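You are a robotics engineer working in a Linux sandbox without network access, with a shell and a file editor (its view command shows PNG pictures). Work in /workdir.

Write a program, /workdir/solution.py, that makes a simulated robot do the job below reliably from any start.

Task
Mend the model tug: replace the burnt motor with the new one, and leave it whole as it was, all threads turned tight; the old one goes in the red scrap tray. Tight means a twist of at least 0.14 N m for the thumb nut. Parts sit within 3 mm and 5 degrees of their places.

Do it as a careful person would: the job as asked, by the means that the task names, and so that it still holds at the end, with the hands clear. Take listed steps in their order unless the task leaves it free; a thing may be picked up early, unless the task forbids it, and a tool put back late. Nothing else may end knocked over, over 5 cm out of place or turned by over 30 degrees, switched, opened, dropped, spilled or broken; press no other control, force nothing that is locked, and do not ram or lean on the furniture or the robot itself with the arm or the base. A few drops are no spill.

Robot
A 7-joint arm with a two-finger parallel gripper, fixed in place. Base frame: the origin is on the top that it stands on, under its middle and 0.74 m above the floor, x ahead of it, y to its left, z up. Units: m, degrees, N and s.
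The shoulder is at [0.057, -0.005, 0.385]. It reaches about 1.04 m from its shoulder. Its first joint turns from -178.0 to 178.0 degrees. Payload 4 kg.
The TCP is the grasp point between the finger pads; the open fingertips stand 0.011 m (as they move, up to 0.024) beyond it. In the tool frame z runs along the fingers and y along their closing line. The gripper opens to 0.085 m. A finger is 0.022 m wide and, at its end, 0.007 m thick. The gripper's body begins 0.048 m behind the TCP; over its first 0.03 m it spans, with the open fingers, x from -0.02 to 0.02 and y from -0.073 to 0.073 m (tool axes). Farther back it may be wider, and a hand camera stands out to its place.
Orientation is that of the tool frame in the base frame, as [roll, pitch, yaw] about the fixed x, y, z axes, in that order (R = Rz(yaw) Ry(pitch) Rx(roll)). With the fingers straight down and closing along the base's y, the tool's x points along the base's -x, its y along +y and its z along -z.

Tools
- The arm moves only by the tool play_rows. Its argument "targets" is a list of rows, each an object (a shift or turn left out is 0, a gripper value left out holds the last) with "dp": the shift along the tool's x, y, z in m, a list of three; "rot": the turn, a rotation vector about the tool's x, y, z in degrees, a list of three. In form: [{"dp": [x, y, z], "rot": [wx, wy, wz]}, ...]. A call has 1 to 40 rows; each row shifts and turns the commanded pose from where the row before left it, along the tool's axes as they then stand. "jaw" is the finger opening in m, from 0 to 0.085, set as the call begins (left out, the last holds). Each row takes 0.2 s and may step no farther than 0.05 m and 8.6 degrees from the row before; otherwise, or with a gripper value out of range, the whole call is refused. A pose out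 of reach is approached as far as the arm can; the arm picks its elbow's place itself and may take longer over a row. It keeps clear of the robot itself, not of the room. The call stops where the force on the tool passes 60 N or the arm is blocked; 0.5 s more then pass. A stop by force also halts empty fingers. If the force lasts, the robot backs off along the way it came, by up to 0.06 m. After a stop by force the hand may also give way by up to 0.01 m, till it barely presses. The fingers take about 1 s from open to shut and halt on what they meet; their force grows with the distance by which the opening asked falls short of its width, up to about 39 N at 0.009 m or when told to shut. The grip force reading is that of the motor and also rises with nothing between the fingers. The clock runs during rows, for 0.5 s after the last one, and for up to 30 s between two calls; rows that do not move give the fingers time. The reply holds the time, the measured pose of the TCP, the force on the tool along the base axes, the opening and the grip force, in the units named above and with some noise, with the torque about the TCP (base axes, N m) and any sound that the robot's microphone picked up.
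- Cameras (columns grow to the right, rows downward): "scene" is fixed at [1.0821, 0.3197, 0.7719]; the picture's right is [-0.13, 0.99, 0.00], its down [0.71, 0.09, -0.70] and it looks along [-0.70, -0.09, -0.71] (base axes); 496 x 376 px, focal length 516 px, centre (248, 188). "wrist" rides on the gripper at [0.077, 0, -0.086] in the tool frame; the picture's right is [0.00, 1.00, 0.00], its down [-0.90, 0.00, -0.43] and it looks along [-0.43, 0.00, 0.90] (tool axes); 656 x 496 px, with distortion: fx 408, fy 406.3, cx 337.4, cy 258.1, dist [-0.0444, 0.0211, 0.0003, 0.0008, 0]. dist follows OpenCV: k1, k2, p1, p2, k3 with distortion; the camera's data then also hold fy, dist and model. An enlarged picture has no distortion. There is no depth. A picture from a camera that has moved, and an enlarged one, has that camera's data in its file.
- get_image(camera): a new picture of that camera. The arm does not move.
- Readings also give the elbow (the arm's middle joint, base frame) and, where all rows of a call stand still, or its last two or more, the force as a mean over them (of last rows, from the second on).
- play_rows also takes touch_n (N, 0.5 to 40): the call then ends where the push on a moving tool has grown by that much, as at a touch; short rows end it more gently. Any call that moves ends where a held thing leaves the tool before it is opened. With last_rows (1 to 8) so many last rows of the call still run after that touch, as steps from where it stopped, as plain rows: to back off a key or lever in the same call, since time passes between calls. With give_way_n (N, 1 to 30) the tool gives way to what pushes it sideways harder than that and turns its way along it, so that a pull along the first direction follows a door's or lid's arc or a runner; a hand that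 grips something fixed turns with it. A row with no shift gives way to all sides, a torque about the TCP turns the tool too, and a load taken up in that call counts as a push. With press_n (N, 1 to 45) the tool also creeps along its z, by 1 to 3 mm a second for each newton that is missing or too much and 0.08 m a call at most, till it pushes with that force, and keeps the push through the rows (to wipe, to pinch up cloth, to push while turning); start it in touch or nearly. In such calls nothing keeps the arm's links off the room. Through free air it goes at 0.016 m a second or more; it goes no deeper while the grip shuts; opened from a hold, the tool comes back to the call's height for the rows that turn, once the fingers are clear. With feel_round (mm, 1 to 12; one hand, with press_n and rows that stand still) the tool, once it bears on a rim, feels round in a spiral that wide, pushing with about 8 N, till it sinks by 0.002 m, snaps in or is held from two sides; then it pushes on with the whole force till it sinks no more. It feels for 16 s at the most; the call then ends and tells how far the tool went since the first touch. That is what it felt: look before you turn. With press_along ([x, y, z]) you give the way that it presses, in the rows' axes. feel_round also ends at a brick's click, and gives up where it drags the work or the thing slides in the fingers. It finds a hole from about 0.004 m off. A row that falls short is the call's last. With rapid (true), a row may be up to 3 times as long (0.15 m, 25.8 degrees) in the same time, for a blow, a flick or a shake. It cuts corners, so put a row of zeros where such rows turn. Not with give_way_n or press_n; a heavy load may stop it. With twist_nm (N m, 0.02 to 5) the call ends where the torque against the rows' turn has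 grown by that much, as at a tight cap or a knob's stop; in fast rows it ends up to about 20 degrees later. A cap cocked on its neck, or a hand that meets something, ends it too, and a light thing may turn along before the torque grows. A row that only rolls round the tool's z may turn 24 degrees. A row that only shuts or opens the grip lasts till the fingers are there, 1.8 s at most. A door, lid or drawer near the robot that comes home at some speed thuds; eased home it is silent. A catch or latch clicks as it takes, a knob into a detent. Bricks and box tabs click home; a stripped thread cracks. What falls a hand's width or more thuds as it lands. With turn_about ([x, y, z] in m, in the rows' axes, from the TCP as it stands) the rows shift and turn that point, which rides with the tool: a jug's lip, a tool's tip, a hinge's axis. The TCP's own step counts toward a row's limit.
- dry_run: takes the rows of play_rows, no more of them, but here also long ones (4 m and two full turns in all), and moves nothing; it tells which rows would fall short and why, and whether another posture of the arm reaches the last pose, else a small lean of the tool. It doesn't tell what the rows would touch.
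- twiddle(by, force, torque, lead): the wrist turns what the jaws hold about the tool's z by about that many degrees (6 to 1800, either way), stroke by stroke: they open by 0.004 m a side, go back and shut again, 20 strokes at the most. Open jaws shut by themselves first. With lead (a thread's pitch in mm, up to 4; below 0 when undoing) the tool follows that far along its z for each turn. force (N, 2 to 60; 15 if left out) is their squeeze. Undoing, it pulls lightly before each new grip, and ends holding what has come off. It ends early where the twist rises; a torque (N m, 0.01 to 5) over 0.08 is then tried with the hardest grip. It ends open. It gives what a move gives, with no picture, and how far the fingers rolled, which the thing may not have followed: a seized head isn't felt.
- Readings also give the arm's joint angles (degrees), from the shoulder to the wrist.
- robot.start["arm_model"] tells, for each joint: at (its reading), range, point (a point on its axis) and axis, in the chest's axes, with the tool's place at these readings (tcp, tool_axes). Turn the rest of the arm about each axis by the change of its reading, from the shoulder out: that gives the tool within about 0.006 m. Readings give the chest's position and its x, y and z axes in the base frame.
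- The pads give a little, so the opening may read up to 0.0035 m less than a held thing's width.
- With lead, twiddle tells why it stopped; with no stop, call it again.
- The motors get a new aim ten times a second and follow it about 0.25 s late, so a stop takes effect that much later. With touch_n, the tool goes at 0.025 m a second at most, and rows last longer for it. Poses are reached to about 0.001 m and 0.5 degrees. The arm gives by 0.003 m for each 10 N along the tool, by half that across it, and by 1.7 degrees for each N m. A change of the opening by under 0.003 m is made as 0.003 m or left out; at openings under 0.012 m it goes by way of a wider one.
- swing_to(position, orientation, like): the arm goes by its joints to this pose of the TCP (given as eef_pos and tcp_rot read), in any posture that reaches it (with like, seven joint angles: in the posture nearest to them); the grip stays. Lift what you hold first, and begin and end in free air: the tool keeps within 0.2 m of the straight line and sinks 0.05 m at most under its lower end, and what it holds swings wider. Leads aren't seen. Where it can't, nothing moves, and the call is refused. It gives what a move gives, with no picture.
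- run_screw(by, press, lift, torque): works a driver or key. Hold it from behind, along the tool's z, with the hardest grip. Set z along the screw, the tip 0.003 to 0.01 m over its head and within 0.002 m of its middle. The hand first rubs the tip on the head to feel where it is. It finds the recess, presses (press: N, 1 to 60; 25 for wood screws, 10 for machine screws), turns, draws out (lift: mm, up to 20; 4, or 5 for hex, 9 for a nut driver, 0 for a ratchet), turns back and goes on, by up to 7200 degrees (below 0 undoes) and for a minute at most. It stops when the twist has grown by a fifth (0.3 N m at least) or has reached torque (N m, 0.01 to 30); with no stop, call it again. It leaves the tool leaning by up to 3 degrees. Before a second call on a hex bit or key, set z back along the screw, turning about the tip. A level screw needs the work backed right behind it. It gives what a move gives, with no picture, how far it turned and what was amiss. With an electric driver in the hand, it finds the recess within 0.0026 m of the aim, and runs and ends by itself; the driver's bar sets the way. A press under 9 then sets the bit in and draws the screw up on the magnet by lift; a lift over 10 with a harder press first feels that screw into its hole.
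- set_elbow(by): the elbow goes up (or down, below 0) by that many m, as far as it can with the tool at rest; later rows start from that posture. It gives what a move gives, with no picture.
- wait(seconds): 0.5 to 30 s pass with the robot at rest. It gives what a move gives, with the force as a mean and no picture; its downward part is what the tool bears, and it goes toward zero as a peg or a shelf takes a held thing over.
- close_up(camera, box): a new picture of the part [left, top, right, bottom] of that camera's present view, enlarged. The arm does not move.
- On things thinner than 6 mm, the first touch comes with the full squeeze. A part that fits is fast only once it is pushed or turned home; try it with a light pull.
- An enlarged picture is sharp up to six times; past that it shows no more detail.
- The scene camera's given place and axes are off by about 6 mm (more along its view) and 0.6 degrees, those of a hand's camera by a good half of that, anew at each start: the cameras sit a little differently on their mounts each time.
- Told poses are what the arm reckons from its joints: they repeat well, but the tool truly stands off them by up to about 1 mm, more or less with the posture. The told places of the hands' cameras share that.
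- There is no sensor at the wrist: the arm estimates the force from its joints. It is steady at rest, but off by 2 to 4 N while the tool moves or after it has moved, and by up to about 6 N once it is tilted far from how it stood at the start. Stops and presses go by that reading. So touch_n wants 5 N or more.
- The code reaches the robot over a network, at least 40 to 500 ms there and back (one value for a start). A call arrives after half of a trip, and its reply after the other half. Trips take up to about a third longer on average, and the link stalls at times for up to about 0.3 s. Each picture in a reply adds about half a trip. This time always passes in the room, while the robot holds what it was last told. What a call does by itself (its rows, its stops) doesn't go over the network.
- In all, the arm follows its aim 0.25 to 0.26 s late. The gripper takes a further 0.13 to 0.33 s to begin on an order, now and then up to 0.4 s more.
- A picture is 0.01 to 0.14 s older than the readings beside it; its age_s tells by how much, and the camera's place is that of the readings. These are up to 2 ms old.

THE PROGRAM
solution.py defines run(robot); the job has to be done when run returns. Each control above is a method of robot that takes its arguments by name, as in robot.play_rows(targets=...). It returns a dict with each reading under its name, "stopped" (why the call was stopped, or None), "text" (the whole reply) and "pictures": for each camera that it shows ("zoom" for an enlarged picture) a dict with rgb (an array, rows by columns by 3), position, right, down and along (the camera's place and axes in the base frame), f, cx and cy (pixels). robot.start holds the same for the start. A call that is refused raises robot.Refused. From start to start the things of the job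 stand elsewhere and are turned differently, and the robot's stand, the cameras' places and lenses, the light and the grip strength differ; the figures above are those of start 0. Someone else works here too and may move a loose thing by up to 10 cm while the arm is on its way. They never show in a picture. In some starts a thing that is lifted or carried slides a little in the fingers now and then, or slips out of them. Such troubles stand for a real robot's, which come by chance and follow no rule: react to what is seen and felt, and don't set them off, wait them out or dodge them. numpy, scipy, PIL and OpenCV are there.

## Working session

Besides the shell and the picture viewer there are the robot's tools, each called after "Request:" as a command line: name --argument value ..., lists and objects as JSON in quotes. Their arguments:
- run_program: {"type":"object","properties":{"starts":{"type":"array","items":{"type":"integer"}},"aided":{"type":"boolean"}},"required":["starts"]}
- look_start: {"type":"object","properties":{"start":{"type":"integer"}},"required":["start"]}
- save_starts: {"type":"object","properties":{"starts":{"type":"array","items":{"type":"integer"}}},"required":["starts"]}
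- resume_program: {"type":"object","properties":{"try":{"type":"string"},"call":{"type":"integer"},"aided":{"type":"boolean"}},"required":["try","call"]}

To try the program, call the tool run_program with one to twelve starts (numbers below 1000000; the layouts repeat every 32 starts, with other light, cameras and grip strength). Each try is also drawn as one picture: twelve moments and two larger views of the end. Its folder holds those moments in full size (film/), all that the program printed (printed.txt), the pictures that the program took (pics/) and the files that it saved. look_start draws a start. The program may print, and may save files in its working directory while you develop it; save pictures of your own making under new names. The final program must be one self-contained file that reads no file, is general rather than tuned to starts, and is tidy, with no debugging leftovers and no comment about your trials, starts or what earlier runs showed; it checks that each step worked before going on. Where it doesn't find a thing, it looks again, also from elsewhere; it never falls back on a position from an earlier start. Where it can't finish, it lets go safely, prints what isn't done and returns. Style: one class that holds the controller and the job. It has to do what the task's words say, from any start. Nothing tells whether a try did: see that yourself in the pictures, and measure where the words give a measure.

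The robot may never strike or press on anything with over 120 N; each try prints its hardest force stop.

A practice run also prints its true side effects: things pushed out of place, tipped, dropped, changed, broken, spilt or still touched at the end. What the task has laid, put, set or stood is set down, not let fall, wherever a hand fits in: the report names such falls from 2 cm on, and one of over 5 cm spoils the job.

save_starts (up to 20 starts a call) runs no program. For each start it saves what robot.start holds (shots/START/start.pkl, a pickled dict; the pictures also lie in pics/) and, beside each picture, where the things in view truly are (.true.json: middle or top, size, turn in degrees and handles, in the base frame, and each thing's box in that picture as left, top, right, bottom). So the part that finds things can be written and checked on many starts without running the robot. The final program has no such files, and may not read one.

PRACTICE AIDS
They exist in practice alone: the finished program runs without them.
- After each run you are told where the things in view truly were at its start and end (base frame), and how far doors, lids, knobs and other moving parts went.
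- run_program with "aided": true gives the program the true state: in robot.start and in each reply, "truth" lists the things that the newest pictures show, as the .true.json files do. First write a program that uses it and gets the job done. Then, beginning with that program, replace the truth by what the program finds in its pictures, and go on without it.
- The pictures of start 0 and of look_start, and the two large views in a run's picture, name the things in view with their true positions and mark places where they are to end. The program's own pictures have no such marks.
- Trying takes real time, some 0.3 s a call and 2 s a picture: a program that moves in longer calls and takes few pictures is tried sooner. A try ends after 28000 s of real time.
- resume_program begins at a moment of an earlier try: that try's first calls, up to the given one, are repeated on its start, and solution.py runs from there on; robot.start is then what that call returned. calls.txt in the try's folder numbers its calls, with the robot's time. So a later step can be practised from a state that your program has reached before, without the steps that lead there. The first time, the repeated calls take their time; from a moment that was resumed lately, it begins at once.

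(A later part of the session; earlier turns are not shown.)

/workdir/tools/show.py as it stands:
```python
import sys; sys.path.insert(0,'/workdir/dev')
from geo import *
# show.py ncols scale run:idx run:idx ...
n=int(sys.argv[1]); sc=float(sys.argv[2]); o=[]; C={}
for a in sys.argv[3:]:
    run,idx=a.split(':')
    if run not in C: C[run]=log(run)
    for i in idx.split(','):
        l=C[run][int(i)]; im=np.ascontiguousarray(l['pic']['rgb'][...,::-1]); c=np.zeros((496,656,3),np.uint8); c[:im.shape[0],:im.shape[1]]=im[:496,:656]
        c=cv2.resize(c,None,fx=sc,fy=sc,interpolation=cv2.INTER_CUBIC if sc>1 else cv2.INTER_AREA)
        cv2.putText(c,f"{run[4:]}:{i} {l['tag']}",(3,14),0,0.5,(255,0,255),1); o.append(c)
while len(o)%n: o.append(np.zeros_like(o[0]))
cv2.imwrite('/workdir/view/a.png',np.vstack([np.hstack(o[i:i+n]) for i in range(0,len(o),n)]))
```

View /workdir/start0/pics/000_scene.png

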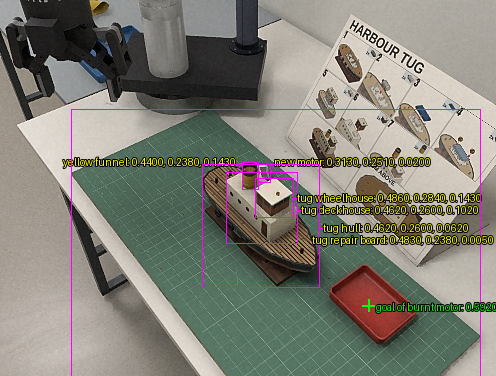

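```bash
cd /workdir && python tools/show.py 3 0.8 020_start4:0,2,7,11,14,26,30,36,40,49,56,79 && cat dev/geo.py | head -40 && cat runs/020_start4/printed.txt | head -60; ls runs/020_start4; cat runs/021_start4/printed.txt | cut -c1-1500
```

```text
import numpy as np, cv2, pickle, json
np.set_printoptions(precision=4, suppress=True, linewidth=160)
def proj(c,P):
    P=np.asarray(P,float); q=(P-np.array(c['position']))@np.array([c['right'],c['down'],c['along']]).T
    x,y=q[...,0]/q[...,2],q[...,1]/q[...,2]
    if 'dist' in c:
        k1,k2,p1,p2,k3=c['dist']; r=x*x+y*y; s=1+r*(k1+r*(k2+r*k3))
        x,y=x*s+2*p1*x*y+p2*(r+2*x*x),y*s+p1*(r+2*y*y)+2*p2*x*y
    return np.stack([c['f']*x+c['cx'],c.get('fy',c['f'])*y+c['cy']],-1)
def ray(c,uv):
    K=np.array([[c['f'],0,c['cx']],[0,c.get('fy',c['f']),c['cy']],[0,0,1]])
    x,y=cv2.undistortPoints(np.array([[uv]],float),K,np.array(c.get('dist',[0]*5),float))[0,0]
    d=x*np.array(c['right'])+y*np.array(c['down'])+np.array(c['along']); return np.array(c['position']),d/np.linalg.norm(d)
def onz(c,uv,z):
    o,d=ray(c,uv); return o+d*(z-o[2])/d[2]
def tri(obs):
    A=np.zeros((3,3)); b=np.zeros(3)
    for c,uv in obs:
        o,d=ray(c,uv); M=np.eye(3)-np.outer(d,d); A+=M; b+=M@o
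    return np.linalg.solve(A,b)
def load(f):
    c=json.load(open(f[:-4]+'.json')); c['rgb']=cv2.imread(f)[...,::-1].copy(); return c
def start(s): return pickle.load(open(f'/workdir/shots/{s}/start.pkl','rb'))
def log(run):
    L=pickle.load(open(f'/workdir/runs/{run}/log.pkl','rb'))
    for l in L:
        if l['pic']['rgb'].ndim<3: l['pic']['rgb']=cv2.imdecode(l['pic']['rgb'],1)
    return L
slid new motor [ 2. -2. -2.] 3
calls.txt
detail.txt
film
film.png
log.pkl
pics
printed.txt
solution.py
{'arm_model': {'at': [-26.81, 35.42, -52.98, 80.39, 28.29, 78.12, 153.27], 'range': [[-175.0, 175.0], [-126.0, 126.0], [-175.0, 175.0], [2.0, 145.0], [-175.0, 175.0], [-117.0, 117.0], [-175.0, 175.0]], 'point': [[0.06, 0.0, -0.1283], [0.0576, -0.0048, 0.0], [0.1635, -0.0655, 0.1715], [0.2704, -0.1152, 0.3459], [0.4504, -0.018, 0.3055], [0.5428, 0.0289, 0.2835], [0.5425, 0.0287, 0.116]], 'axis': [[0.0, 0.0, 1.0], [0.451, 0.8925, 0.0], [-0.5172, 0.2613, -0.815], [-0.3093, 0.8308, 0.4627], [-0.8732, -0.4409, 0.2079], [-0.4509, 0.8926, -0.0011], [0.0015, 0.0019, 1.0]], 'slides': [False, False, False, False, False, False, False], 'tcp': [0.5423, 0.0284, -0.026], 'tool_axes': [[-1.0, -0.0013, 0.0015], [-0.0013, 1.0, -0.0019], [-0.0015, -0.0019, -1.0]]}}
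still  ;   0.0  -0.3  -0.4| 0.0  0.1 -0.2  ;   0.0  -0.3  -0.3| 0.0  0.1 -0.2  ;   0.0  -0.3  -0.4| 0.0  0.1 -0.2
x.3  ;  -0.3  -0.3  -0.4| 0.0  0.1 -0.2  ;   0.3   0.3  -0.2| 0.0  0.1 -0.2  ;   0.6  -0.4  -0.2| 0.0  0.1 -0.2  ;   0.2  -0.3  -0.1| 0.0  0.1 -0.2  ;  -0.1  -0.3  -0.1| 0.0  0.1 -0.2
x-.3  ;   0.2  -0.4  -0.1| 0.0  0.1 -0.2  ;   0.5  -0.3  -0.1| 0.0  0.1 -0.2  ;   0.8  -0.4  -0.1| 0.0  0.1 -0.2  ;  -0.5  -0.1  -0.1| 0.0  0.1 -0.2  ;  -0.1  -0.1  -0.2| 0.0  0.1 -0.2
y1  ;   0.2   0.2   0.0| 0.0  0.1 -0.2  ;   0.2  -0.9   0.1| 0.0  0.1 -0.2  ;   0.2  -0.1  -0.1| 0.0  0.1 -0.2  ;  -0.2  -0.5   0.3| 0.0  0.1 -0.2
z3  ;   0.4  -0.0   0.1| 0.0  0.0 -0.2  ;  -0.1  -0.3   0.2| 0.0  0.0 -0.2  ;   0.5  -0.4   0.0| 0.0  0.0 -0.2  ;   0.7  -0.2   0.1| 0.0  0.0 -0.2  ;   0.3  -0.5   0.1| 0.0  0.0 -0.2
z-3  ;   0.7  -0.2  -0.5| 0.0  0.1 -0.2  ;   0.3  -0.2  -0.3| 0.0  0.1 -0.2  ;   0.2  -0.3  -0.1| 0.0  0.1 -0.2  ;   0.4  -0.3  -0.3| 0.0  0.1 -0.2  ;   0.2  -0.5  -0.4| 0.0  0.1 -0.2
z10  ;  -0.1  -0.4   0.4| 0.0  0.0 -0.2  ;   0.1  -0.4   0.1| 0.0  0.0 -0.2  ;  -0.2  -0.4   0.1| 0.0  0.0 -0.2  ;   0.3  -0.6   0.0| 0.0  0.0 -0.2
z-10  ;   0.1  -0.1  -0.2| 0.0  0.1 -0.2  ;   0.4  -0.1  -0.5| 0.0  0.1 -0.2  ;   0.4  -0.1  -1.1| 0.0  0.1 -0.2  ;   0.2  -0.2   0.2| 0.0  0.1 -0.2
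r  ;   0.1  -0.2   0.3|-0.0  0.1  0.0  ;   0.1  -0.2   0.2|-0.0  0.1 -0.3  ;   0.1  -0.2   0.2|-0.0  0.1 -0.1  ;   0.1  -0.1   0.2|-0.0  0.1 -0.4
R  ;  -0.2  -1.1  -0.5| 0.1 -0.1 -0.0  ;  -0.1   0.4  -0.4| 0.2 -0.0  0.3  ;  -0.9   0.3  -0.1| 0.2  0.3 -0.1
-R  ;   0.0  -0.7  -0.6| 0.2 -0.1 -0.4  ;   0.8   0.1  -0.6| 0.2 -0.1 -0.2  ;   0.3  -0.3  -0.4|-0.1 -0.1 -0.3
wait [ 0.2899 -0.2042 -0.3862]
wait [ 0.2899 -0.2042 -0.3862]
{'stopped': None, 'text': 'every row is in reach', 'every row is in reach': '', 'truth': [{'name': 'new motor', 'centre': [0.281, -0.174, 0.02], 'size': [0.051, 0.024, 0.02], 'yaw': 24.0, 'tilt': 0, 'foot_top_z': [0.01, 0.03]}, {'name': 'tug deckhouse', 'centre': [0.51, -0.143, 0.102], 'size': [0.127, 0.058, 0.06], 'yaw': 0.0, 'tilt': 0, 'foot_top_z': [0.072, 0.132]}, {'name': 'tug wheelhouse', 'centre': [0.544, -0.143, 0.143], 'size': [0.046, 0.044, 0.04], 'yaw': 0.0, 'tilt': 0, 'foot_top_z': [0.123, 0.163]}, {'name': 'yellow funnel', 'centre': [0.48, -0.143, 0.143], 'size': [0.028, 0.027, 0.04], 'yaw': 0.0, 'tilt': 0, 'foot_top_z': [0.123, 0.163]}, {'name': 'tug tray', 'top': [0.745, -0.093, 0.014], 'size': [0.114, 0.084], 'yaw': 0.0}, {'name': 'tug hull', 'centre': [0.51, -0.143, 0.062], 'size': [0.29, 0.116, 0.104], 'yaw': 0.0, 'tilt': 0, 'foot_top_z': [0.01, 0.114]}, {'name': 'tug repair board', 'centre': [0.51, -0.173, 0.005], 'size': [0.76, 0.36, 0.01], 'yaw': 0.0, 'tilt': 0, 'foot_top_z': [0.0, 0.01]}, {'name': 'red scrap tray', 'centre': [0.745, -0.093, 0.021], 'size': [0.12, 0.09, 0.022], 'yaw': 0.0, 'tilt': 0, 'foot_top_z': [0.01, 0.032]}, {'name': 'leaflet', 'centre': [0.559, 0.166, 0.133], 'size': [0.42, 0.193, 0.265], 'yaw': -9.0, 'tilt': 0, 'foot_top_z': [0.0, 0.265]}], 'pictures': {}}
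{'stopped': None, 'text': 'would fall short: row 2 (row 2: joint 4 at its end (1 is at the shoulder); short by 0.167 m and 0.0 degrees; no clear posture reaches the last pose from here; it does with the tool turned by [15.0, 0.0, 0.0] degrees about the base axes)', 'would fall short': 'row 2 (row 2: joint 4 at its end (1 is at the shoulder); short by 0.167 m and 0.0 degrees; no clear posture reaches the last pose from here; it does with the tool turned by [15.0, 0.0, 0.0] degrees about the base axes)', 'truth': [{'name': 'new motor', 'centre': [0.281, -0.174, 0.02], 'size': [0.051, 0.024, 0.02], 'yaw': 24.0, 'tilt': 0, 'foot_top_z': [0.01, 0.03]}, {'name': 'tug deckhouse', 'centre': [0.51, -0.143, 0.102], 'size': [0.127, 0.058, 0.06], 'yaw': 0.0, 'tilt': 0, 'foot_top_z': [0.072, 0.132]}, {'name': 'tug wheelhouse', 'centre': [0.544, -0.143, 0.143], 'size': [0.046, 0.044, 0.04], 'yaw': 0.0, 'tilt': 0, 'foot_top_z': [0.123, 0.163]}, {'name': 'yellow funnel', 'centre': [0.48, -0.143, 0.143], 'size': [0.028, 0.027, 0.04], 'yaw': 0.0, 'tilt': 0, 'foot_top_z': [0.123, 0.163]}, {'name': 'tug tray', 'top': [0.745, -0.093, 0.014], 'size': [0.114, 0.084], 'yaw': 0.0}, {'name': 'tug hull', 'centre': [0.51, -0.143, 0.062], 'size': [0.29, 0.116, 0.104], 'yaw': 0.0, 'tilt': 0, 'foot_top_z': [0.01, 0.114]}, {'name': 'tug repair board', 'centre': [0.51, -0.173, 0.005], 'size': [0.76, 0.36, 0.01], 'yaw': 0.0, 'tilt': 0, 'foot_top_z': [0.0, 0.01]}, {'name': 'red scrap tray', 'centre': [0.745, -
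{'stopped': None, 'text': 'every row is in reach', 'every row is in reach': '', 'truth': [{'name': 'new motor', 'centre': [0.281, -0.174, 0.02], 'size': [0.051, 0.024, 0.02], 'yaw': 24.0, 'tilt': 0, 'foot_top_z': [0.01, 0.03]}, {'name': 'tug deckhouse', 'centre': [0.51, -0.143, 0.102], 'size': [0.127, 0.058, 0.06], 'yaw': 0.0, 'tilt': 0, 'foot_top_z': [0.072, 0.132]}, {'name': 'tug wheelhouse', 'centre': [0.544, -0.143, 0.143], 'size': [0.046, 0.044, 0.04], 'yaw': 0.0, 'tilt': 0, 'foot_top_z': [0.123, 0.163]}, {'name': 'yellow funnel', 'centre': [0.48, -0.143, 0.143], 'size': [0.028, 0.027, 0.04], 'yaw': 0.0, 'tilt': 0, 'foot_top_z': [0.123, 0.163]}, {'name': 'tug tray', 'top': [0.745, -0.093, 0.014], 'size': [0.114, 0.084], 'yaw': 0.0}, {'name': 'tug hull', 'centre': [0.51, -0.143, 0.062], 'size': [0.29, 0.116, 0.104], 'yaw': 0.0, 'tilt': 0, 'foot_top_z': [0.01, 0.114]}, {'name': 'tug repair board', 'centre': [0.51, -0.173, 0.005], 'size': [0.76, 0.36, 0.01], 'yaw': 0.0, 'tilt': 0, 'foot_top_z': [0.0, 0.01]}, {'name': 'red scrap tray', 'centre': [0.745, -0.093, 0.021], 'size': [0.12, 0.09, 0.022], 'yaw': 0.0, 'tilt': 0, 'foot_top_z': [0.01, 0.032]}, {'name': 'leaflet', 'centre': [0.559, 0.166, 0.133], 'size': [0.42, 0.193, 0.265], 'yaw': -9.0, 'tilt': 0, 'foot_top_z': [0.0, 0.265]}], 'pictures': {}}
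t: 65.5
eef_pos: [0.5097, -0.1473, 0.251]
tcp_rot: [179.7, 0.0, -0.8]
wrist_force: [-1.7, 0.5, 1.5]
mean force: [-1.67, 0.5, 1.61]
moment: [-0.06, -0.27, 0.03]
opening: 0.085
grip_force: 0.0
joint angles: [-21.1, 31.4, -4.5, 94.6, 3.2, 54.1, 14.5]
elbow: [0.2621, -0.084, 0.744]
chest position: [0.0002, 0.0001, 0.3849]
chest axes: [[1.0, 0.0, 0.0], [0.0, 1.0, 0.0], [0.0, 0.0, 1.0]]
```

View /workdir/view/a.png

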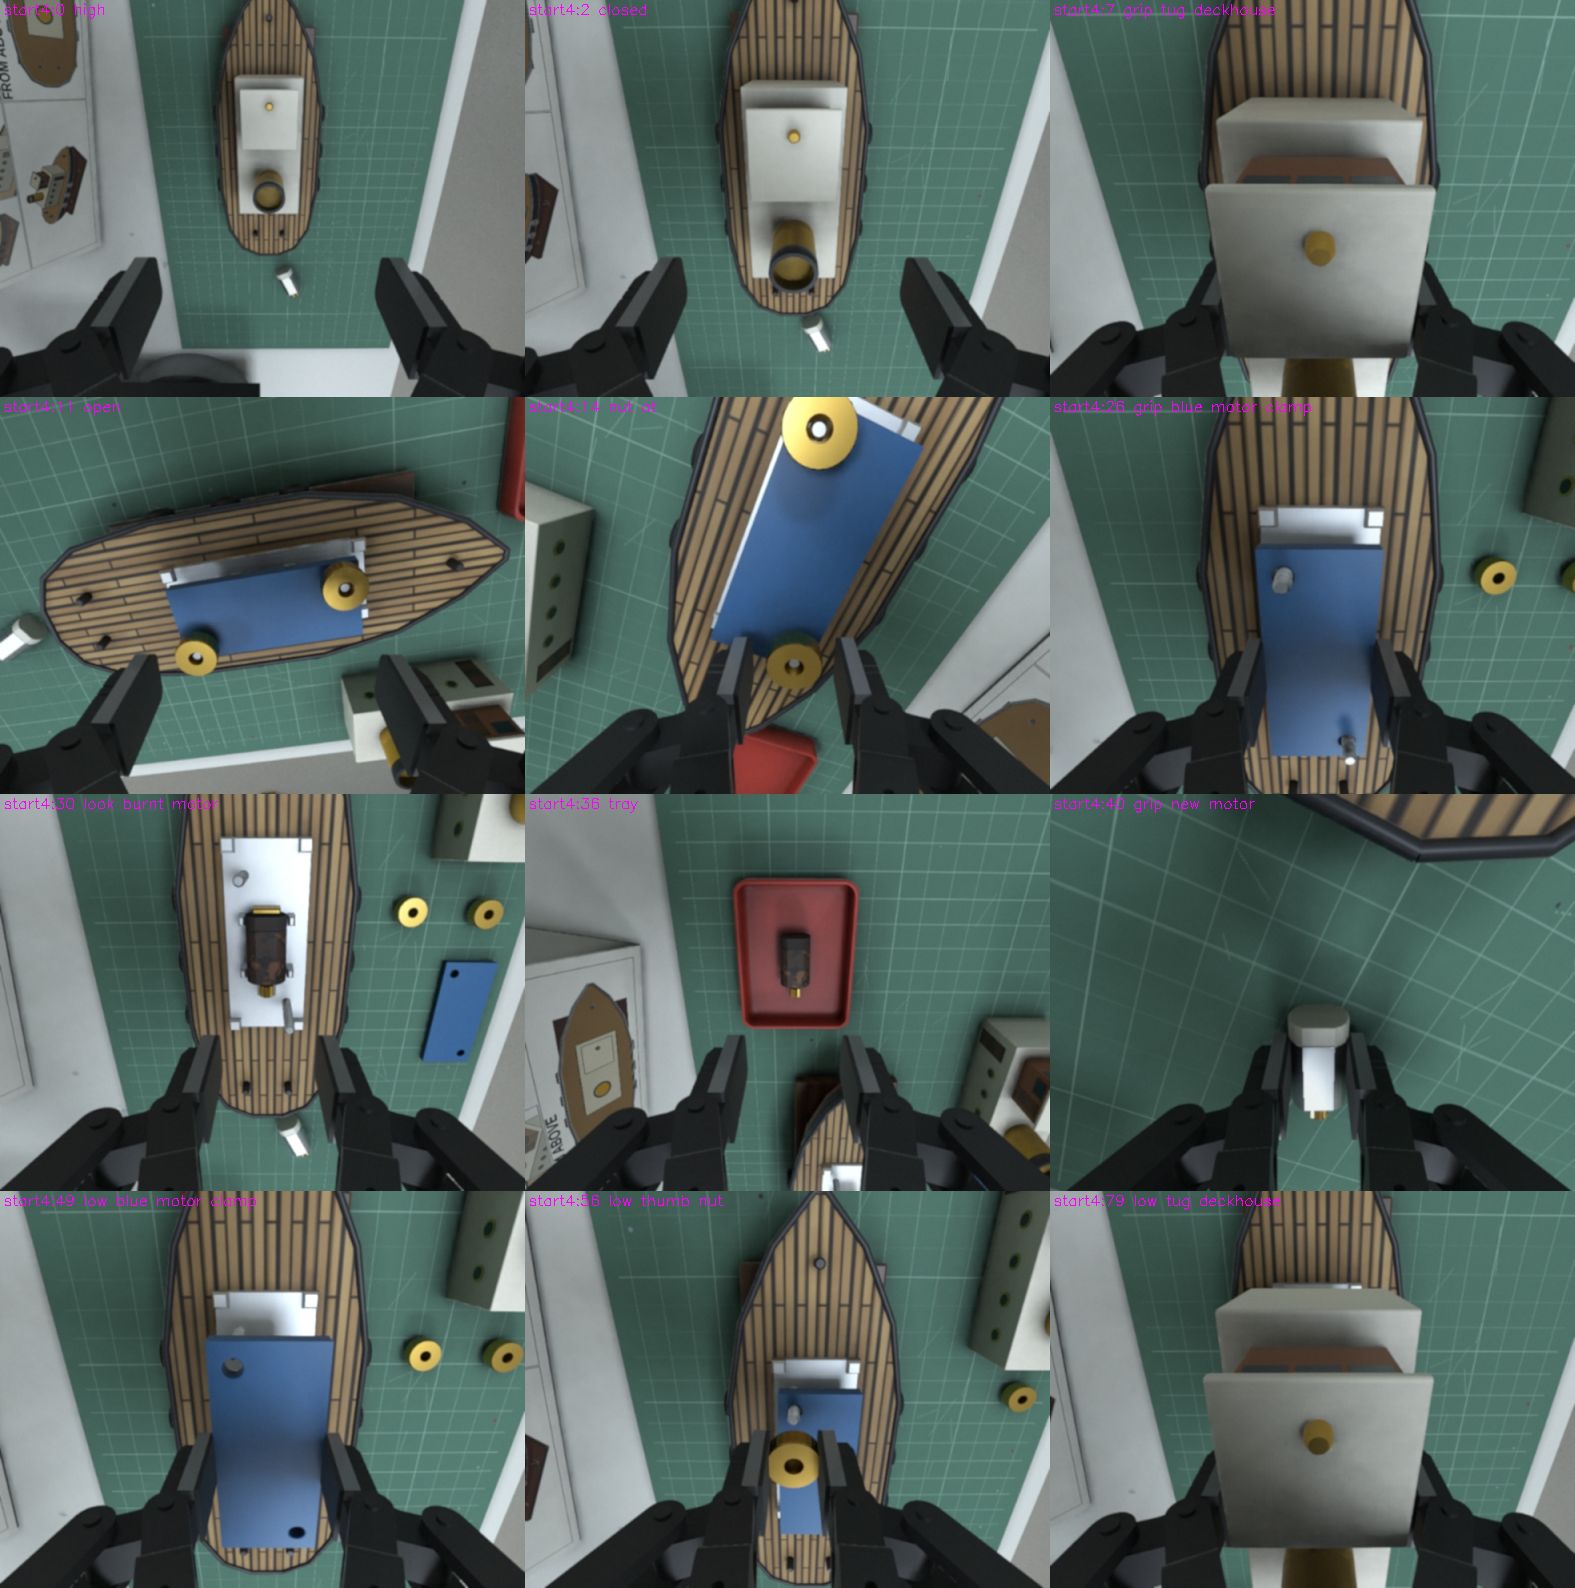

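```bash
cd /workdir && sed -n '/^import pickle/,$p' runs/020_start4/solution.py; for r in runs/020_*; do echo "== $r"; cat $r/printed.txt | cut -c1-200 | head -20; done; head -c 1500 runs/020_start4/detail.txt; tail -3 runs/020_start4/calls.txt | cut -c1-300
```

```text
import pickle
LOG=[]
class Lost(Exception): pass
def run(robot):
    d=Dev(robot); h=d.truth['tug deckhouse']; d.frame(*h['centre'][:2],h['yaw'])
    F=open('detail.txt','w')
    def det(*a): print(*a,file=F,flush=True)
    def pic(tag,cam='wrist'):
        p=d.pic(cam); p=dict(p); p['rgb']=cv2.imencode('.png',p['rgb'])[1]; LOG.append(dict(tag=tag,pic=p,p=d.p,R=d.R,o=d.r['opening'],truth=d.truth,j=d.r['joint angles'])); return p
    def where(n,near=None):
        c=[(d.L(t['centre']),(t['yaw']-d.yaw+180)%360-180,t['tilt']) for k,t in d.truth.items() if k.strip("'")==n]
        if not c: return None
        return min(c,key=lambda w:np.linalg.norm(w[0]-near)) if near is not None else c[0]
    def go(*a,**k):
        r=d.go(*a,**k)
        if r['stopped'] and 'changed by as much' not in r['stopped']: print('STOP',r['t'],d.L(d.p),r['stopped'][:90],r['opening']); 
        if d.held and r['opening']<d.held-0.004: raise Lost()
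        return r
    d.held=0
    def rel(tag,n):
        pic(tag); w=where(n,d.L(d.p))
        if w is None: return None
        q=d.R.T@(d.W(*w[0])-d.p); det(tag,(q*1000).round(0),round(w[1]-d.a()),w[2],d.r['opening'])
        return q,w[2]
    spec={'tug deckhouse':(0.085,0.058,0,0.019),'thumb nut':(0.036,0.0205,0,0.019),'blue motor clamp':(0.06,0.044,0,0.019),'new motor':(0.04,0.024,0.006,0.019),'burnt motor':(0.04,0.024,0.006,0.019)}
    def take(n,near):
        jaw,w,dx,dz=spec[n]; near=np.array(near,float)
        for k in range(3):
            go(near[0]-0.02,near[1],0.18,jaw=jaw); pic('look '+n); m=where(n,near)
            if m is None: pic('look','scene'); m=where(n,near)
            if np.linalg.norm(m[0]-near)>0.006: print('found',n,near,'->',m)
            if m[2]>12 and n!='thumb nut': raise SystemExit
            a=0 if 'nut' in n else m[1]; x=m[0][0]+dx*np.cos(np.radians(a)); y=m[0][1]+dx*np.sin(np.radians(a)); a=(a+90)%180-90; z=m[0][2]+dz; near=m[0]
            go(x,y,0.18,a=a); go(x,y,z+(0.06 if 'house' in n else 0.035),a=a); pic('pre '+n); m2=where(n,near)
            if m2 is None or np.linalg.norm(m2[0]-near)>0.003: print('moved',n,m,m2); go(x,y,0.18,a=a); near=near if m2 is None else m2[0]; continue
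            go(x,y,z,a=a,step=0.02,fix=1); d.jaw(0); d.held=w; d.q0=rel('grip '+n,n); go(x,y,0.175,a=a,step=0.02); return
        raise SystemExit
    def put(n,x,y,z,a=0):
        jaw,w,dx,dz=spec[n]
        go(x,y,0.175,a=a); q=rel('over '+n,n); go(x,y,z+dz+(0.055 if 'house' in n and z>0.05 else 0.028),a=a,step=0.03); q=rel('low '+n,n)
        if q is not None and d.q0 is not None and (np.abs(q[0]-d.q0[0]).max()>0.0017 or q[1]>1): print('slid',n,((q[0]-d.q0[0])*1000).round(0),q[1])
        if q is not None:
            e=q[0][0]-(-dx*(1 if abs((where(n,d.L(d.p))[1]-a+180)%360-180)<90 else -1)); 
            if abs(e)>0.0012: x-=e
            dz=q[0][2]
        go(x,y,d.L(d.p)[2],a=a,fix=1); r=go(x,y,z+dz-0.006,a=a,step=0.003,touch_n=10); rel('set '+n,n); det('  z',d.p[2]-z-dz)
        if abs(d.p[2]-z-dz)>0.003: print('bad set',n,d.p[2]-z-dz)
        d.held=0
    def away(n): d.jaw(spec[n][0]); d.move([d.p[0],d.p[1],0.18])
    def shift(n,src,dst,held=False):
        for k in range(3):
            try:
                if not held: take(n,src)
                held=False; put(n,*dst); return
            except Lost:
                d.held=0; at=d.L(d.p); snd=d.r.get('sound'); d.note(robot.wait(seconds=2)); pic('lost '+n); pic('lost','scene'); m=where(n,at)
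                print('LOST',n,'at',at,snd,'now',m, where('yellow funnel') if 'house' in n else '', where('tug wheelhouse') if 'house' in n else ''); 
                if m is None: raise SystemExit
                src=m[0]; away(n)
    S=[(0.04,0.013),(-0.04,-0.013)]
    try:
        d.home(0.32); pic('high'); pic('scene','scene'); m0=where('new motor')
        for a in (0,-80,80): d.go(0,0,0.215,a=a); pic('closed')
        shift('tug deckhouse',(0,0,0.102),(0.11,-0.15,0.04)); away('tug deckhouse')
        for a in (80,-80,0): d.go(0,0,0.165,a=a); pic('open')
        NP=[(0.01,-0.11,0.017),(0.01,-0.17,0.017)]; CP=(-0.08,-0.17,0.014)
        for (x,y),np_ in zip(S,NP):
            go(x,y,0.16,jaw=0.034); d.roll(157.5); a=d.a(); go(x,y,0.129,a=a,fix=1,step=0.015); pic('nut at')
            for i in range(7):
                if i: d.jaw(0.031); d.roll(315)
                d.jaw(0); d.roll(-315,dz=-0.315/360)
            r=d.move(d.p+[0,0,0.01],step=0.003,touch_n=8)
            if r['stopped']: print('nut stuck'); raise SystemExit
            d.held=0.0205; d.q0=rel('grip nut','thumb nut'); d.move([d.p[0],d.p[1],0.175]); d.roll(d.a()%360 if d.a()%360<200 else d.a())
            shift('thumb nut',None,np_,held=True); away('thumb nut')
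        shift('blue motor clamp',(0,0,0.099),CP); away('blue motor clamp')
        shift('burnt motor',(-0.006,0,0.085),(0.235,0.05,0.024)); away('burnt motor'); pic('tray')
        for a in (0,): d.go(-0.02,0,0.16,a=a); pic('bed')
        shift('new motor',m0[0],(0,0,0.085)); away('new motor'); d.go(-0.02,0,0.16); pic('bed motor')
        shift('blue motor clamp',CP,(0,0,0.099)); away('blue motor clamp'); d.go(-0.02,0,0.16); pic('bed clamp')
        for (x,y),np_ in zip(S,NP):
            shift('thumb nut',np_,(x,y,0.116)); y0=where('thumb nut',d.L(d.p))[1]
            d.roll(135,dz=0.0004)
            z=d.p[2]; r=d.move(d.p+[0,0,0.005],step=0.002,touch_n=8); det('pull',r['stopped'] is not None,d.p[2]-z,r['wrist_force']); 
            if not r['stopped']: print('not engaged')
            d.move([d.p[0],d.p[1],z])
            for i in range(6):
                d.jaw(0.031); d.roll(-315 if i else -292.5); d.go(x,y,max(0.129,0.135-0.000875*(i+1)),a=d.a()); d.jaw(0); d.roll(315,dz=0.0004)
            pic('run'); det('rundown',y0,where('thumb nut',d.L(d.p))); d.jaw(0.034); d.move([d.p[0],d.p[1],0.16]); d.roll(-180)
        for rnd in range(4):
            x,y=S[(rnd+1)%2]; go(x,y,0.16,a=0); d.roll(-150); go(x,y,0.129,a=d.a(),fix=1); d.jaw(0); pic('tight'); y0=where('thumb nut',d.L(d.p))[1]; seq=[]; low=False; rises=0
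            for i in range(20):
                r=d.roll(15); o=r['opening']; seq.append((round(o*1000,1),r['moment'][2]))
                if 'sound' in r: print('SOUND',r['sound'])
                if o<0.0209: low=True
                elif o>0.0214 and low: low=False; rises+=1
                if rises==2: break
            pic('tight'); det('tight',rnd,(y0-where('thumb nut',d.L(d.p))[1]+30)%360-30,seq,where('blue motor clamp'))
            d.jaw(0.034); d.move([d.p[0],d.p[1],0.16])
        d.go(0,0,0.165); pic('open')
        shift('tug deckhouse',(0.11,-0.15,0.04),(0,0,0.102)); away('tug deckhouse'); d.go(0,0,0.215); pic('closed')
    except SystemExit: print('gave up',d.r['t'])
    finally:
        pickle.dump(LOG,open('log.pkl','wb'))
== runs/020_start33
STOP 316.0 [-0.1859  0.03    0.1258] stopped in row 5: the held thing left the tool; the commanded pose is now the measured one 0.0
LOST new motor at [-0.1859  0.03    0.1258] None now (array([-0.183,  0.035,  0.02 ]), -38.0, 0)  
bad set tug deckhouse 0.007198472218353565
== runs/020_start36
bad set new motor 0.004911770733358325
bad set blue motor clamp 0.004998226972326058
not engaged
bad set tug deckhouse 0.04450075448046199
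== runs/020_start37
bad set new motor 0.004589733087109572
bad set blue motor clamp 0.004699859432259427
bad set thumb nut 0.015102404157498892
not engaged
found tug deckhouse [ 0.11 -0.15  0.04] -> (array([ 0.123, -0.15 ,  0.04 ]), 1.0, 0)
bad set tug deckhouse 0.04439912641872651
== runs/020_start4
slid new motor [ 2. -2. -2.] 3
== runs/020_start41
slid tug deckhouse [-0. -0.  8.] 2
bad set burnt motor 0.03184690432182922
moved new motor (array([-0.208,  0.11 ,  0.02 ]), -20.0, 0) (array([-0.255,  0.076,  0.02 ]), -20.0, 0)
found new motor [-0.255  0.076  0.02 ] -> (array([-0.282,  0.057,  0.02 ]), -19.0, 0)
LOST new motor at [-0.2768  0.0557  0.1755] None now (array([-0.282,  0.057,  0.02 ]), -19.0, 0)  
LOST new motor at [-0.2763  0.0547  0.1752] None now (array([-0.282,  0.057,  0.02 ]), -19.0, 0)  
LOST new motor at [-0.2773  0.0552  0.1755] None now (array([-0.282,  0.057,  0.02 ]), -19.0, 0)  
bad set blue motor clamp -0.0056974146497888005
STOP 377.7 [ 0.0111 -0.1107  0.1182] stopped in row 5: the held thing left the tool; the commanded pose is now the measured one 0.0
LOST thumb nut at [ 0.0111 -0.1107  0.1182] None now (array([ 0.013, -0.146,  0.017]), 123.0, 180)  
STOP 391.6 [ 0.0122 -0.1434  0.0757] stopped in row 3: the held thing left the tool; the commanded pose is now the measured one 0.0
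LOST thumb nut at [ 0.0122 -0.1434  0.0757] None now (array([ 0.01 , -0.138,  0.017]), 117.0, 180)  
STOP 402.0 [ 0.0108 -0.139   0.0394] stopped in row 1: the force on the tool passed its limit at 60 N (the readings are from af 0.0372
slid thumb nut [-1. -0.  0.] 179
bad set thumb nut -0.005304703121770858
not engaged
bad set tug deckhouse 0.007104001520871317
== runs/020_start43
LOST new motor at [-0.2421 -0.0672  0.1755] None now (array([-0.246, -0.072,  0.02 ]), 44.0, 0)  
LOST new motor at [-0.2413 -0.0684  0.1755] None now (array([-0.246, -0.072,  0.02 ]), 44.0, 0)  
LOST new motor at [-0.241  -0.0689  0.1761] None now (array([-0.246, -0.072,  0.02 ]), 44.0, 0)  
bad set blue motor clamp -0.005597936366312988
STOP 577.9 [ 0.0077 -0.1684  0.1754] stopped in row 7: the held thing left the tool; the commanded pose is now the measured one 0.0
LOST thumb nut at [ 0.0077 -0.1684  0.1754] None now (array([-0.002, -0.179,  0.02 ]), -40.0, 90)  
slid thumb nut [-1.  1. -0.] 90
bad set thumb nut 0.008598807665717401
not engaged
== runs/020_start44
bad set tug deckhouse 0.007797688183272158
== runs/020_start48
bad set new motor 0.00532992610961067
bad set blue motor clamp 0.004698993342514592
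bad set thumb nut 0.012699749036063836
not engaged
Traceback (most recent call last):
  File "solution.py", line 172, in run
    x,y=S[(rnd+1)%2]; go(x,y,0.16,a=0); d.roll(-150); go(x,y,0.129,a=d.a(),fix=1); d.jaw(0); pic('tight'); y0=where('thumb nut',d.L(d.p))[1]; seq=[]; low=False; rises=0
                                                                                                              ~~~~~~~~~~~~~~~~~~~~~~~~~~~^^^
TypeError: 'NoneType' object is not subscriptable
== runs/020_start50
bad set burnt motor 0.02635526419359662
bad set new motor 0.004717058066430774
bad set blue motor clamp 0.0048979616605576565
bad set thumb nut 0.011707684971954027
not engaged
Traceback (most recent call last):
  File "solution.py", line 179, in run
    pic('tight'); det('tight',rnd,(y0-where('thumb nut',d.L(d.p))[1]+30)%360-30,seq,where('blue motor clamp'))
                                      ~~~~~~~~~~~~~~~~~~~~~~~~~~~^^^
TypeError: 'NoneType' object is not subscriptable
== runs/020_start53
== runs/020_start58
STOP 27.6 [ 0.0045 -0.0051  0.1759] stopped in row 1: the held thing left the tool; the commanded pose is now the measured one 0.044
LOST tug deckhouse at [ 0.0045 -0.0051  0.1759] None now (array([ 0.   , -0.002,  0.103]), 0.0, 3) (array([-0.029, -0.004,  0.144]), 3.0, 3) (array([ 0.035, -0.004,  0.144]), 0.0, 3)
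STOP 299.4 [-0.0003  0.0005  0.1758] stopped in row 4: the held thing left the tool; the commanded pose is now the measured one 0.0
LOST burnt motor at [-0.0003  0.0005  0.1758] None now (array([-0.006,  0.001,  0.088]), -1.0, 7)  
slid burnt motor [-0.  0. -1.] 5
slid new motor [-0.  1. -1.] 3
not engaged
slid tug deckhouse [-0.  1.  5.] 1
bad set tug deckhouse 0.04470185712881874
== runs/020_start68
STOP 274.9 [ 0.0107 -0.1728  0.0481] stopped in row 9: the held thing left the tool; the commanded pose is now the measured one 0.0
LOST thumb nut at [ 0.0107 -0.1728  0.0481] None now (array([ 0.011, -0.168,  0.017]), -112.0, 0)  
bad set tug deckhouse 0.030804724680776472
grip tug deckhouse [-0. -0. 19.] 0 0 0.0581
over tug deckhouse [-0.  1. 18.] 0 0 0.0581
low tug deckhouse [-1. -0. 19.] 0 1 0.0581
set tug deckhouse [ 0.  0. 19.] 0 0 0.0581
  z -0.00039645320186299654
grip nut [ 1.  1. 22.] -112 0 0.0203
over thumb nut [ 2.  1. 22.] -113 0 0.0203
low thumb nut [ 2.  1. 22.] -113 0 0.0203
set thumb nut [ 3.  0. 22.] -113 0 0.0203
  z 0.00020286775570746776
grip nut [ 1.  0. 23.] -113 0 0.0203
over thumb nut [ 3.  1. 22.] -113 0 0.0203
low thumb nut [ 2. -0. 22.] -113 0 0.0203
set thumb nut [ 3.  0. 22.] -113 0 0.0203
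  z 6.785864246346834e-06
grip blue motor clamp [-1.  1. 19.] 0 0 0.0441
over blue motor clamp [-1.  1. 19.] 0 0 0.0441
low blue motor clamp [ 0.  0. 19.] 0 0 0.0441
set blue motor clamp [-1.  0. 19.] 0 0 0.0441
  z -0.0002002345167875369
grip burnt motor [-6.  0. 20.] 0 0 0.0242
over burnt motor [-6. -1. 19.] 0 0 0.0242
low burnt motor [-7. -0. 19.] 0 1 0.0242
set burnt motor [-7. -1. 19.] 0 1 0.0242
  z -7.772481168432516e-05
grip new motor [-7.  1. 20.] 0 0 0.0242
over new motor [-6. -0. 19.] 0 3 0.0242
low new motor [-5. -0. 18.] 0 3 0.0242
set new motor [-5.  0. 19.] 0 3 0.0242
  z 0.0008918207798653439
grip blue motor clamp [-0.  1. 19.] 0 0 0.0441
over blue motor clamp [ 1.  1. 19.] 0 0 0.0441
low blue motor clamp [-0. -0. 20.] 0 0 0.0441
set blue motor clamp [ 0.  0. 19.] 0 0 0.0441
  z -0.0004994899208192426
grip thumb nut [ 0.  0. 19.] -113 0 0.0203
over thumb nut [-0. -0. 19.] -112 0 0.0203
low thumb nut [-1. -0. 18.] 431 778.2 s play_rows
432 779.2 s play_rows
433 779.5 s get_image
```

```bash
cd /workdir && for r in 4 33 44 53 68 58; do echo "== $r"; grep -E "^(tight|pull|rundown)" runs/020_start$r/detail.txt | sed -e 's/array//g; s/(\([0-9.]*\), \([-0-9.]*\))/\1:\2/g; s/, / /g' | cut -c1-330; done
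```

```text
== 4
pull True 0.0 [-4.7 0.3 2.9]
rundown -113.0 (([0.04  0.014 0.11 ]) 22.0 0)
pull True 0.0 [-0.4 1.3 -0.4]
rundown -112.0 (([-0.04  -0.012  0.11 ]) 20.0 0)
tight 0 212.0 [21.8:0.17 21.8:0.15 21.8:0.01 21.8:0.12 21.8:0.04 21.5:0.03 21.5:0.13 21.5:-0.01 21.5:0.11 21.5:0.13 21.5:0.07 20.3:0.04 20.3:0.23 20.3:0.3 20.7:0.43 21.5:0.4 21.5:0.27 20.3:-0.01 21.1:0.4 21.8:0.28] (([0.    0.    0.099]) 0.0 0)
tight 1 140.0 [20.3:0.04 20.3:0.23 20.3:0.32 20.3:0.33 20.3:0.26 20.3:0.22 20.3:0.18 20.3:0.41 20.3:0.45 20.7:0.4 21.5:0.49 21.8:0.28 20.7:0.04 21.1:0.43 21.8:0.16] (([0.    0.    0.099]) 0.0 0)
tight 2 0.0 [21.1:0.27 21.8:0.18 20.7:-0.21 21.1:0.34 21.8:0.18 20.7:-0.04 21.1:0.36 21.8:0.29] (([0.    0.    0.099]) 0.0 0)
tight 3 1.0 [20.7:-0.11 21.1:0.44 21.8:0.17 20.7:-0.18 21.1:0.33 21.8:0.14] (([0.    0.    0.099]) 0.0 0)
== 33
pull True -0.00010000000000001674 [2.8 0.7 -3.2]
rundown -113.0 (([0.039 0.014 0.11 ]) 23.0 0)
pull True 0.0 [-0.1 -3.0 -3.9]
rundown -112.0 (([-0.041 -0.012  0.11 ]) 26.0 0)
tight 0 235.0 [21.1:0.07 20.5:0.11 20.5:0.06 20.5:0.07 20.5:0.08 20.5:0.08 20.5:0.07 20.5:0.11 20.5:0.02 20.5:0.02 20.5:0.02 20.5:0.12 20.5:0.32 20.5:0.4 20.8:0.48 21.7:0.4 22.0:0.34 20.8:0.0 21.1:0.3 21.1:0.09] (([-0.001  0.001  0.099]) 0.0 0)
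tight 1 132.0 [20.5:0.06 20.5:0.04 20.5:0.1 20.5:0.2 20.5:0.27 20.5:0.25 20.5:0.4 20.5:0.25 20.8:0.36 20.8:0.48 22.0:0.28 21.1:-0.05 20.8:0.5 21.7:0.37] (([0.    0.    0.099]) -1.0 0)
tight 2 0.0 [21.1:-0.01 21.1:0.48 22.0:0.05 21.1:-0.08 21.1:0.57 22.0:0.23 21.1:0.12 21.1:0.47 22.0:0.22 21.1:-0.05 21.1:0.47 22.0:0.17 21.1:-0.13 21.1:0.43 22.0:0.18 21.1:0.04 21.1:0.57 22.0:0.37 21.1:0.22 21.1:0.58] (([0.    0.    0.099]) -1.0 0)
tight 3 2.0 [20.5:0.21 21.7:0.35 21.7:0.09 20.5:0.07 21.7:0.31] (([0.    0.    0.099]) -1.0 0)
== 44
pull True 9.999999999998899e-05 [-0.4 1.2 -1.6]
rundown -112.0 (([0.04  0.014 0.11 ]) 22.0 0)
pull True 0.0 [0.4 1.7 -0.7]
rundown -112.0 (([-0.04  -0.013  0.11 ]) 23.0 0)
tight 0 214.0 [21.6:0.08 21.6:0.02 21.6:0.04 21.6:0.02 21.6:-0.14 21.6:-0.1 21.6:-0.07 21.2:-0.1 21.2:-0.02 21.2:-0.06 20.7:0.11 20.5:0.09 20.5:0.13 20.5:0.25 20.7:0.47 21.6:0.33 21.6:0.13 20.5:0.12 21.6:0.3] (([-0.001  0.     0.099]) 0.0 0)
tight 1 138.0 [20.5:-0.1 20.5:0.13 20.5:0.12 20.5:0.17 20.5:0.1 20.5:0.06 20.5:0.15 20.5:0.07 20.7:0.24 20.7:0.48 21.6:0.47 22.1:0.14 20.7:-0.08 21.6:0.41] (([0.    0.    0.099]) 0.0 0)
tight 2 0.0 [21.6:0.37 21.6:-0.07 20.7:0.12 21.6:0.38 22.1:0.17 20.7:0.0 21.2:0.39 22.1:0.17] (([-0.001  0.     0.099]) -1.0 0)
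tight 3 1.0 [20.7:-0.12 21.2:0.33 22.1:0.26 20.7:-0.11 21.2:0.29 22.1:0.22] (([-0.001  0.     0.099]) -1.0 0)
== 53
pull True 0.0 [-0.4 0.4 0.8]
rundown -112.0 (([0.0396 0.0141 0.11  ]) 24.0 0)
pull True 0.0 [-0.9 0.2 1.8]
rundown -113.0 (([-0.0403 -0.012   0.11  ]) 24.0 0)
tight 0 222.0 [21.5:0.01 21.5:-0.2 20.3:-0.07 20.3:-0.09 20.3:-0.08 20.3:0.02 20.3:-0.06 20.3:-0.1 20.3:-0.06 20.3:0.1 20.3:0.27 20.3:0.11 20.3:0.09 20.3:0.35 20.7:0.42 21.5:0.35 21.5:0.13 20.3:-0.14 21.1:0.24 21.8:-0.03] (([-0.0014  0.      0.099 ]) 0.0 0)
tight 1 145.0 [20.3:-0.03 20.3:-0.04 20.3:0.1 20.3:0.12 20.3:0.11 20.3:0.09 20.3:0.16 20.3:0.28 20.3:0.38 20.7:0.45 21.1:0.35 21.8:0.14 21.1:-0.05 20.7:0.24 21.8:0.22] (([-0.0014  0.      0.099 ]) 0.0 0)
tight 2 1.0 [20.7:0.34 21.8:0.17 21.5:-0.08 20.7:0.42 21.8:0.17] (([-0.0014  0.      0.099 ]) 0.0 0)
tight 3 2.0 [21.1:-0.01 20.7:0.46 21.8:-0.07 21.1:0.04 20.7:0.58 21.5:0.2] (([-0.0007 -0.0007  0.099 ]) -1.0 0)
== 68
pull True 0.00020000000000000573 [-2.5 -0.9 1.4]
rundown -113.0 (([0.04  0.014 0.11 ]) 25.0 0)
pull True 0.0 [-2.9 -2.3 1.2]
rundown -113.0 (([-0.04  -0.012  0.11 ]) 26.0 0)
tight 0 220.0 [20.4:-0.07 20.4:0.1 20.4:0.18 20.4:0.16 20.4:0.0 20.4:0.11 20.4:0.09 20.4:0.03 20.4:0.14 20.4:0.06 20.4:0.2 20.4:0.18 19.9:0.21 20.4:0.36 20.8:0.35 21.6:0.44 21.6:0.12 20.8:0.01 21.1:0.44 22.1:0.17] (([0.001 0.002 0.099]) 0.0 0)
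tight 1 150.0 [20.4:0.14 20.4:0.19 20.4:0.26 20.4:0.19 20.4:0.23 20.4:0.25 20.4:0.34 20.4:0.24 20.4:0.46 20.4:0.49 20.8:0.41 22.1:0.23 21.1:-0.07 20.8:0.51 21.6:0.32] (([ 0.    -0.001  0.099]) -3.0 0)
tight 2 0.0 [20.8:0.46 22.1:0.16 21.1:-0.02 20.8:0.6 22.1:0.33] (([ 0.    -0.001  0.099]) -3.0 0)
tight 3 3.0 [21.6:0.18 20.4:0.21 21.6:0.24 21.6:0.1 20.4:0.11 21.6:0.43] (([-0.001 -0.003  0.099]) -5.0 0)
== 58
pull False 9.999999999998899e-05 [0.4 1.2 0.6]
rundown -112.0 (([0.04  0.014 0.11 ]) 28.0 0)
pull True 0.0 [-2.6 -0.2 -1.9]
rundown -113.0 (([-0.04  -0.012  0.11 ]) 35.0 0)
tight 0 225.0 [20.4:0.07 20.4:0.13 20.4:0.01 20.4:0.06 20.4:-0.01 20.4:0.01 20.4:0.04 20.4:0.0 20.4:-0.1 20.4:-0.16 20.4:-0.08 20.4:-0.03 20.4:0.24 20.4:0.37 20.8:0.44 21.6:0.1 21.6:0.07 20.4:0.1 21.6:0.15] (([0.001 0.001 0.099]) 0.0 0)
tight 1 134.0 [20.4:-0.07 20.4:0.05 20.4:0.13 20.4:0.14 20.4:0.11 20.4:0.07 20.4:0.12 20.4:0.26 20.4:0.31 20.4:0.34 20.4:0.15 20.4:0.23 20.4:0.21 20.4:0.12 20.4:0.1 20.4:0.07 20.4:0.02 20.4:0.11 20.4:0.12 20.4:-0.03] (([ 0.002 -0.003  0.1  ]) -1.0 1)
tight 2 0.0 [21.2:0.39 22.0:0.25 20.8:-0.15 21.2:0.3 22.0:0.04 20.8:-0.13 21.2:0.38 22.0:0.08] (([ 0.002 -0.001  0.099]) -1.0 0)
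tight 3 19.0 [20.4:0.2 20.8:0.34 21.6:0.27 21.6:0.07 20.4:0.08 21.6:0.3] (([ 0.001 -0.003  0.099]) -2.0 0)
```

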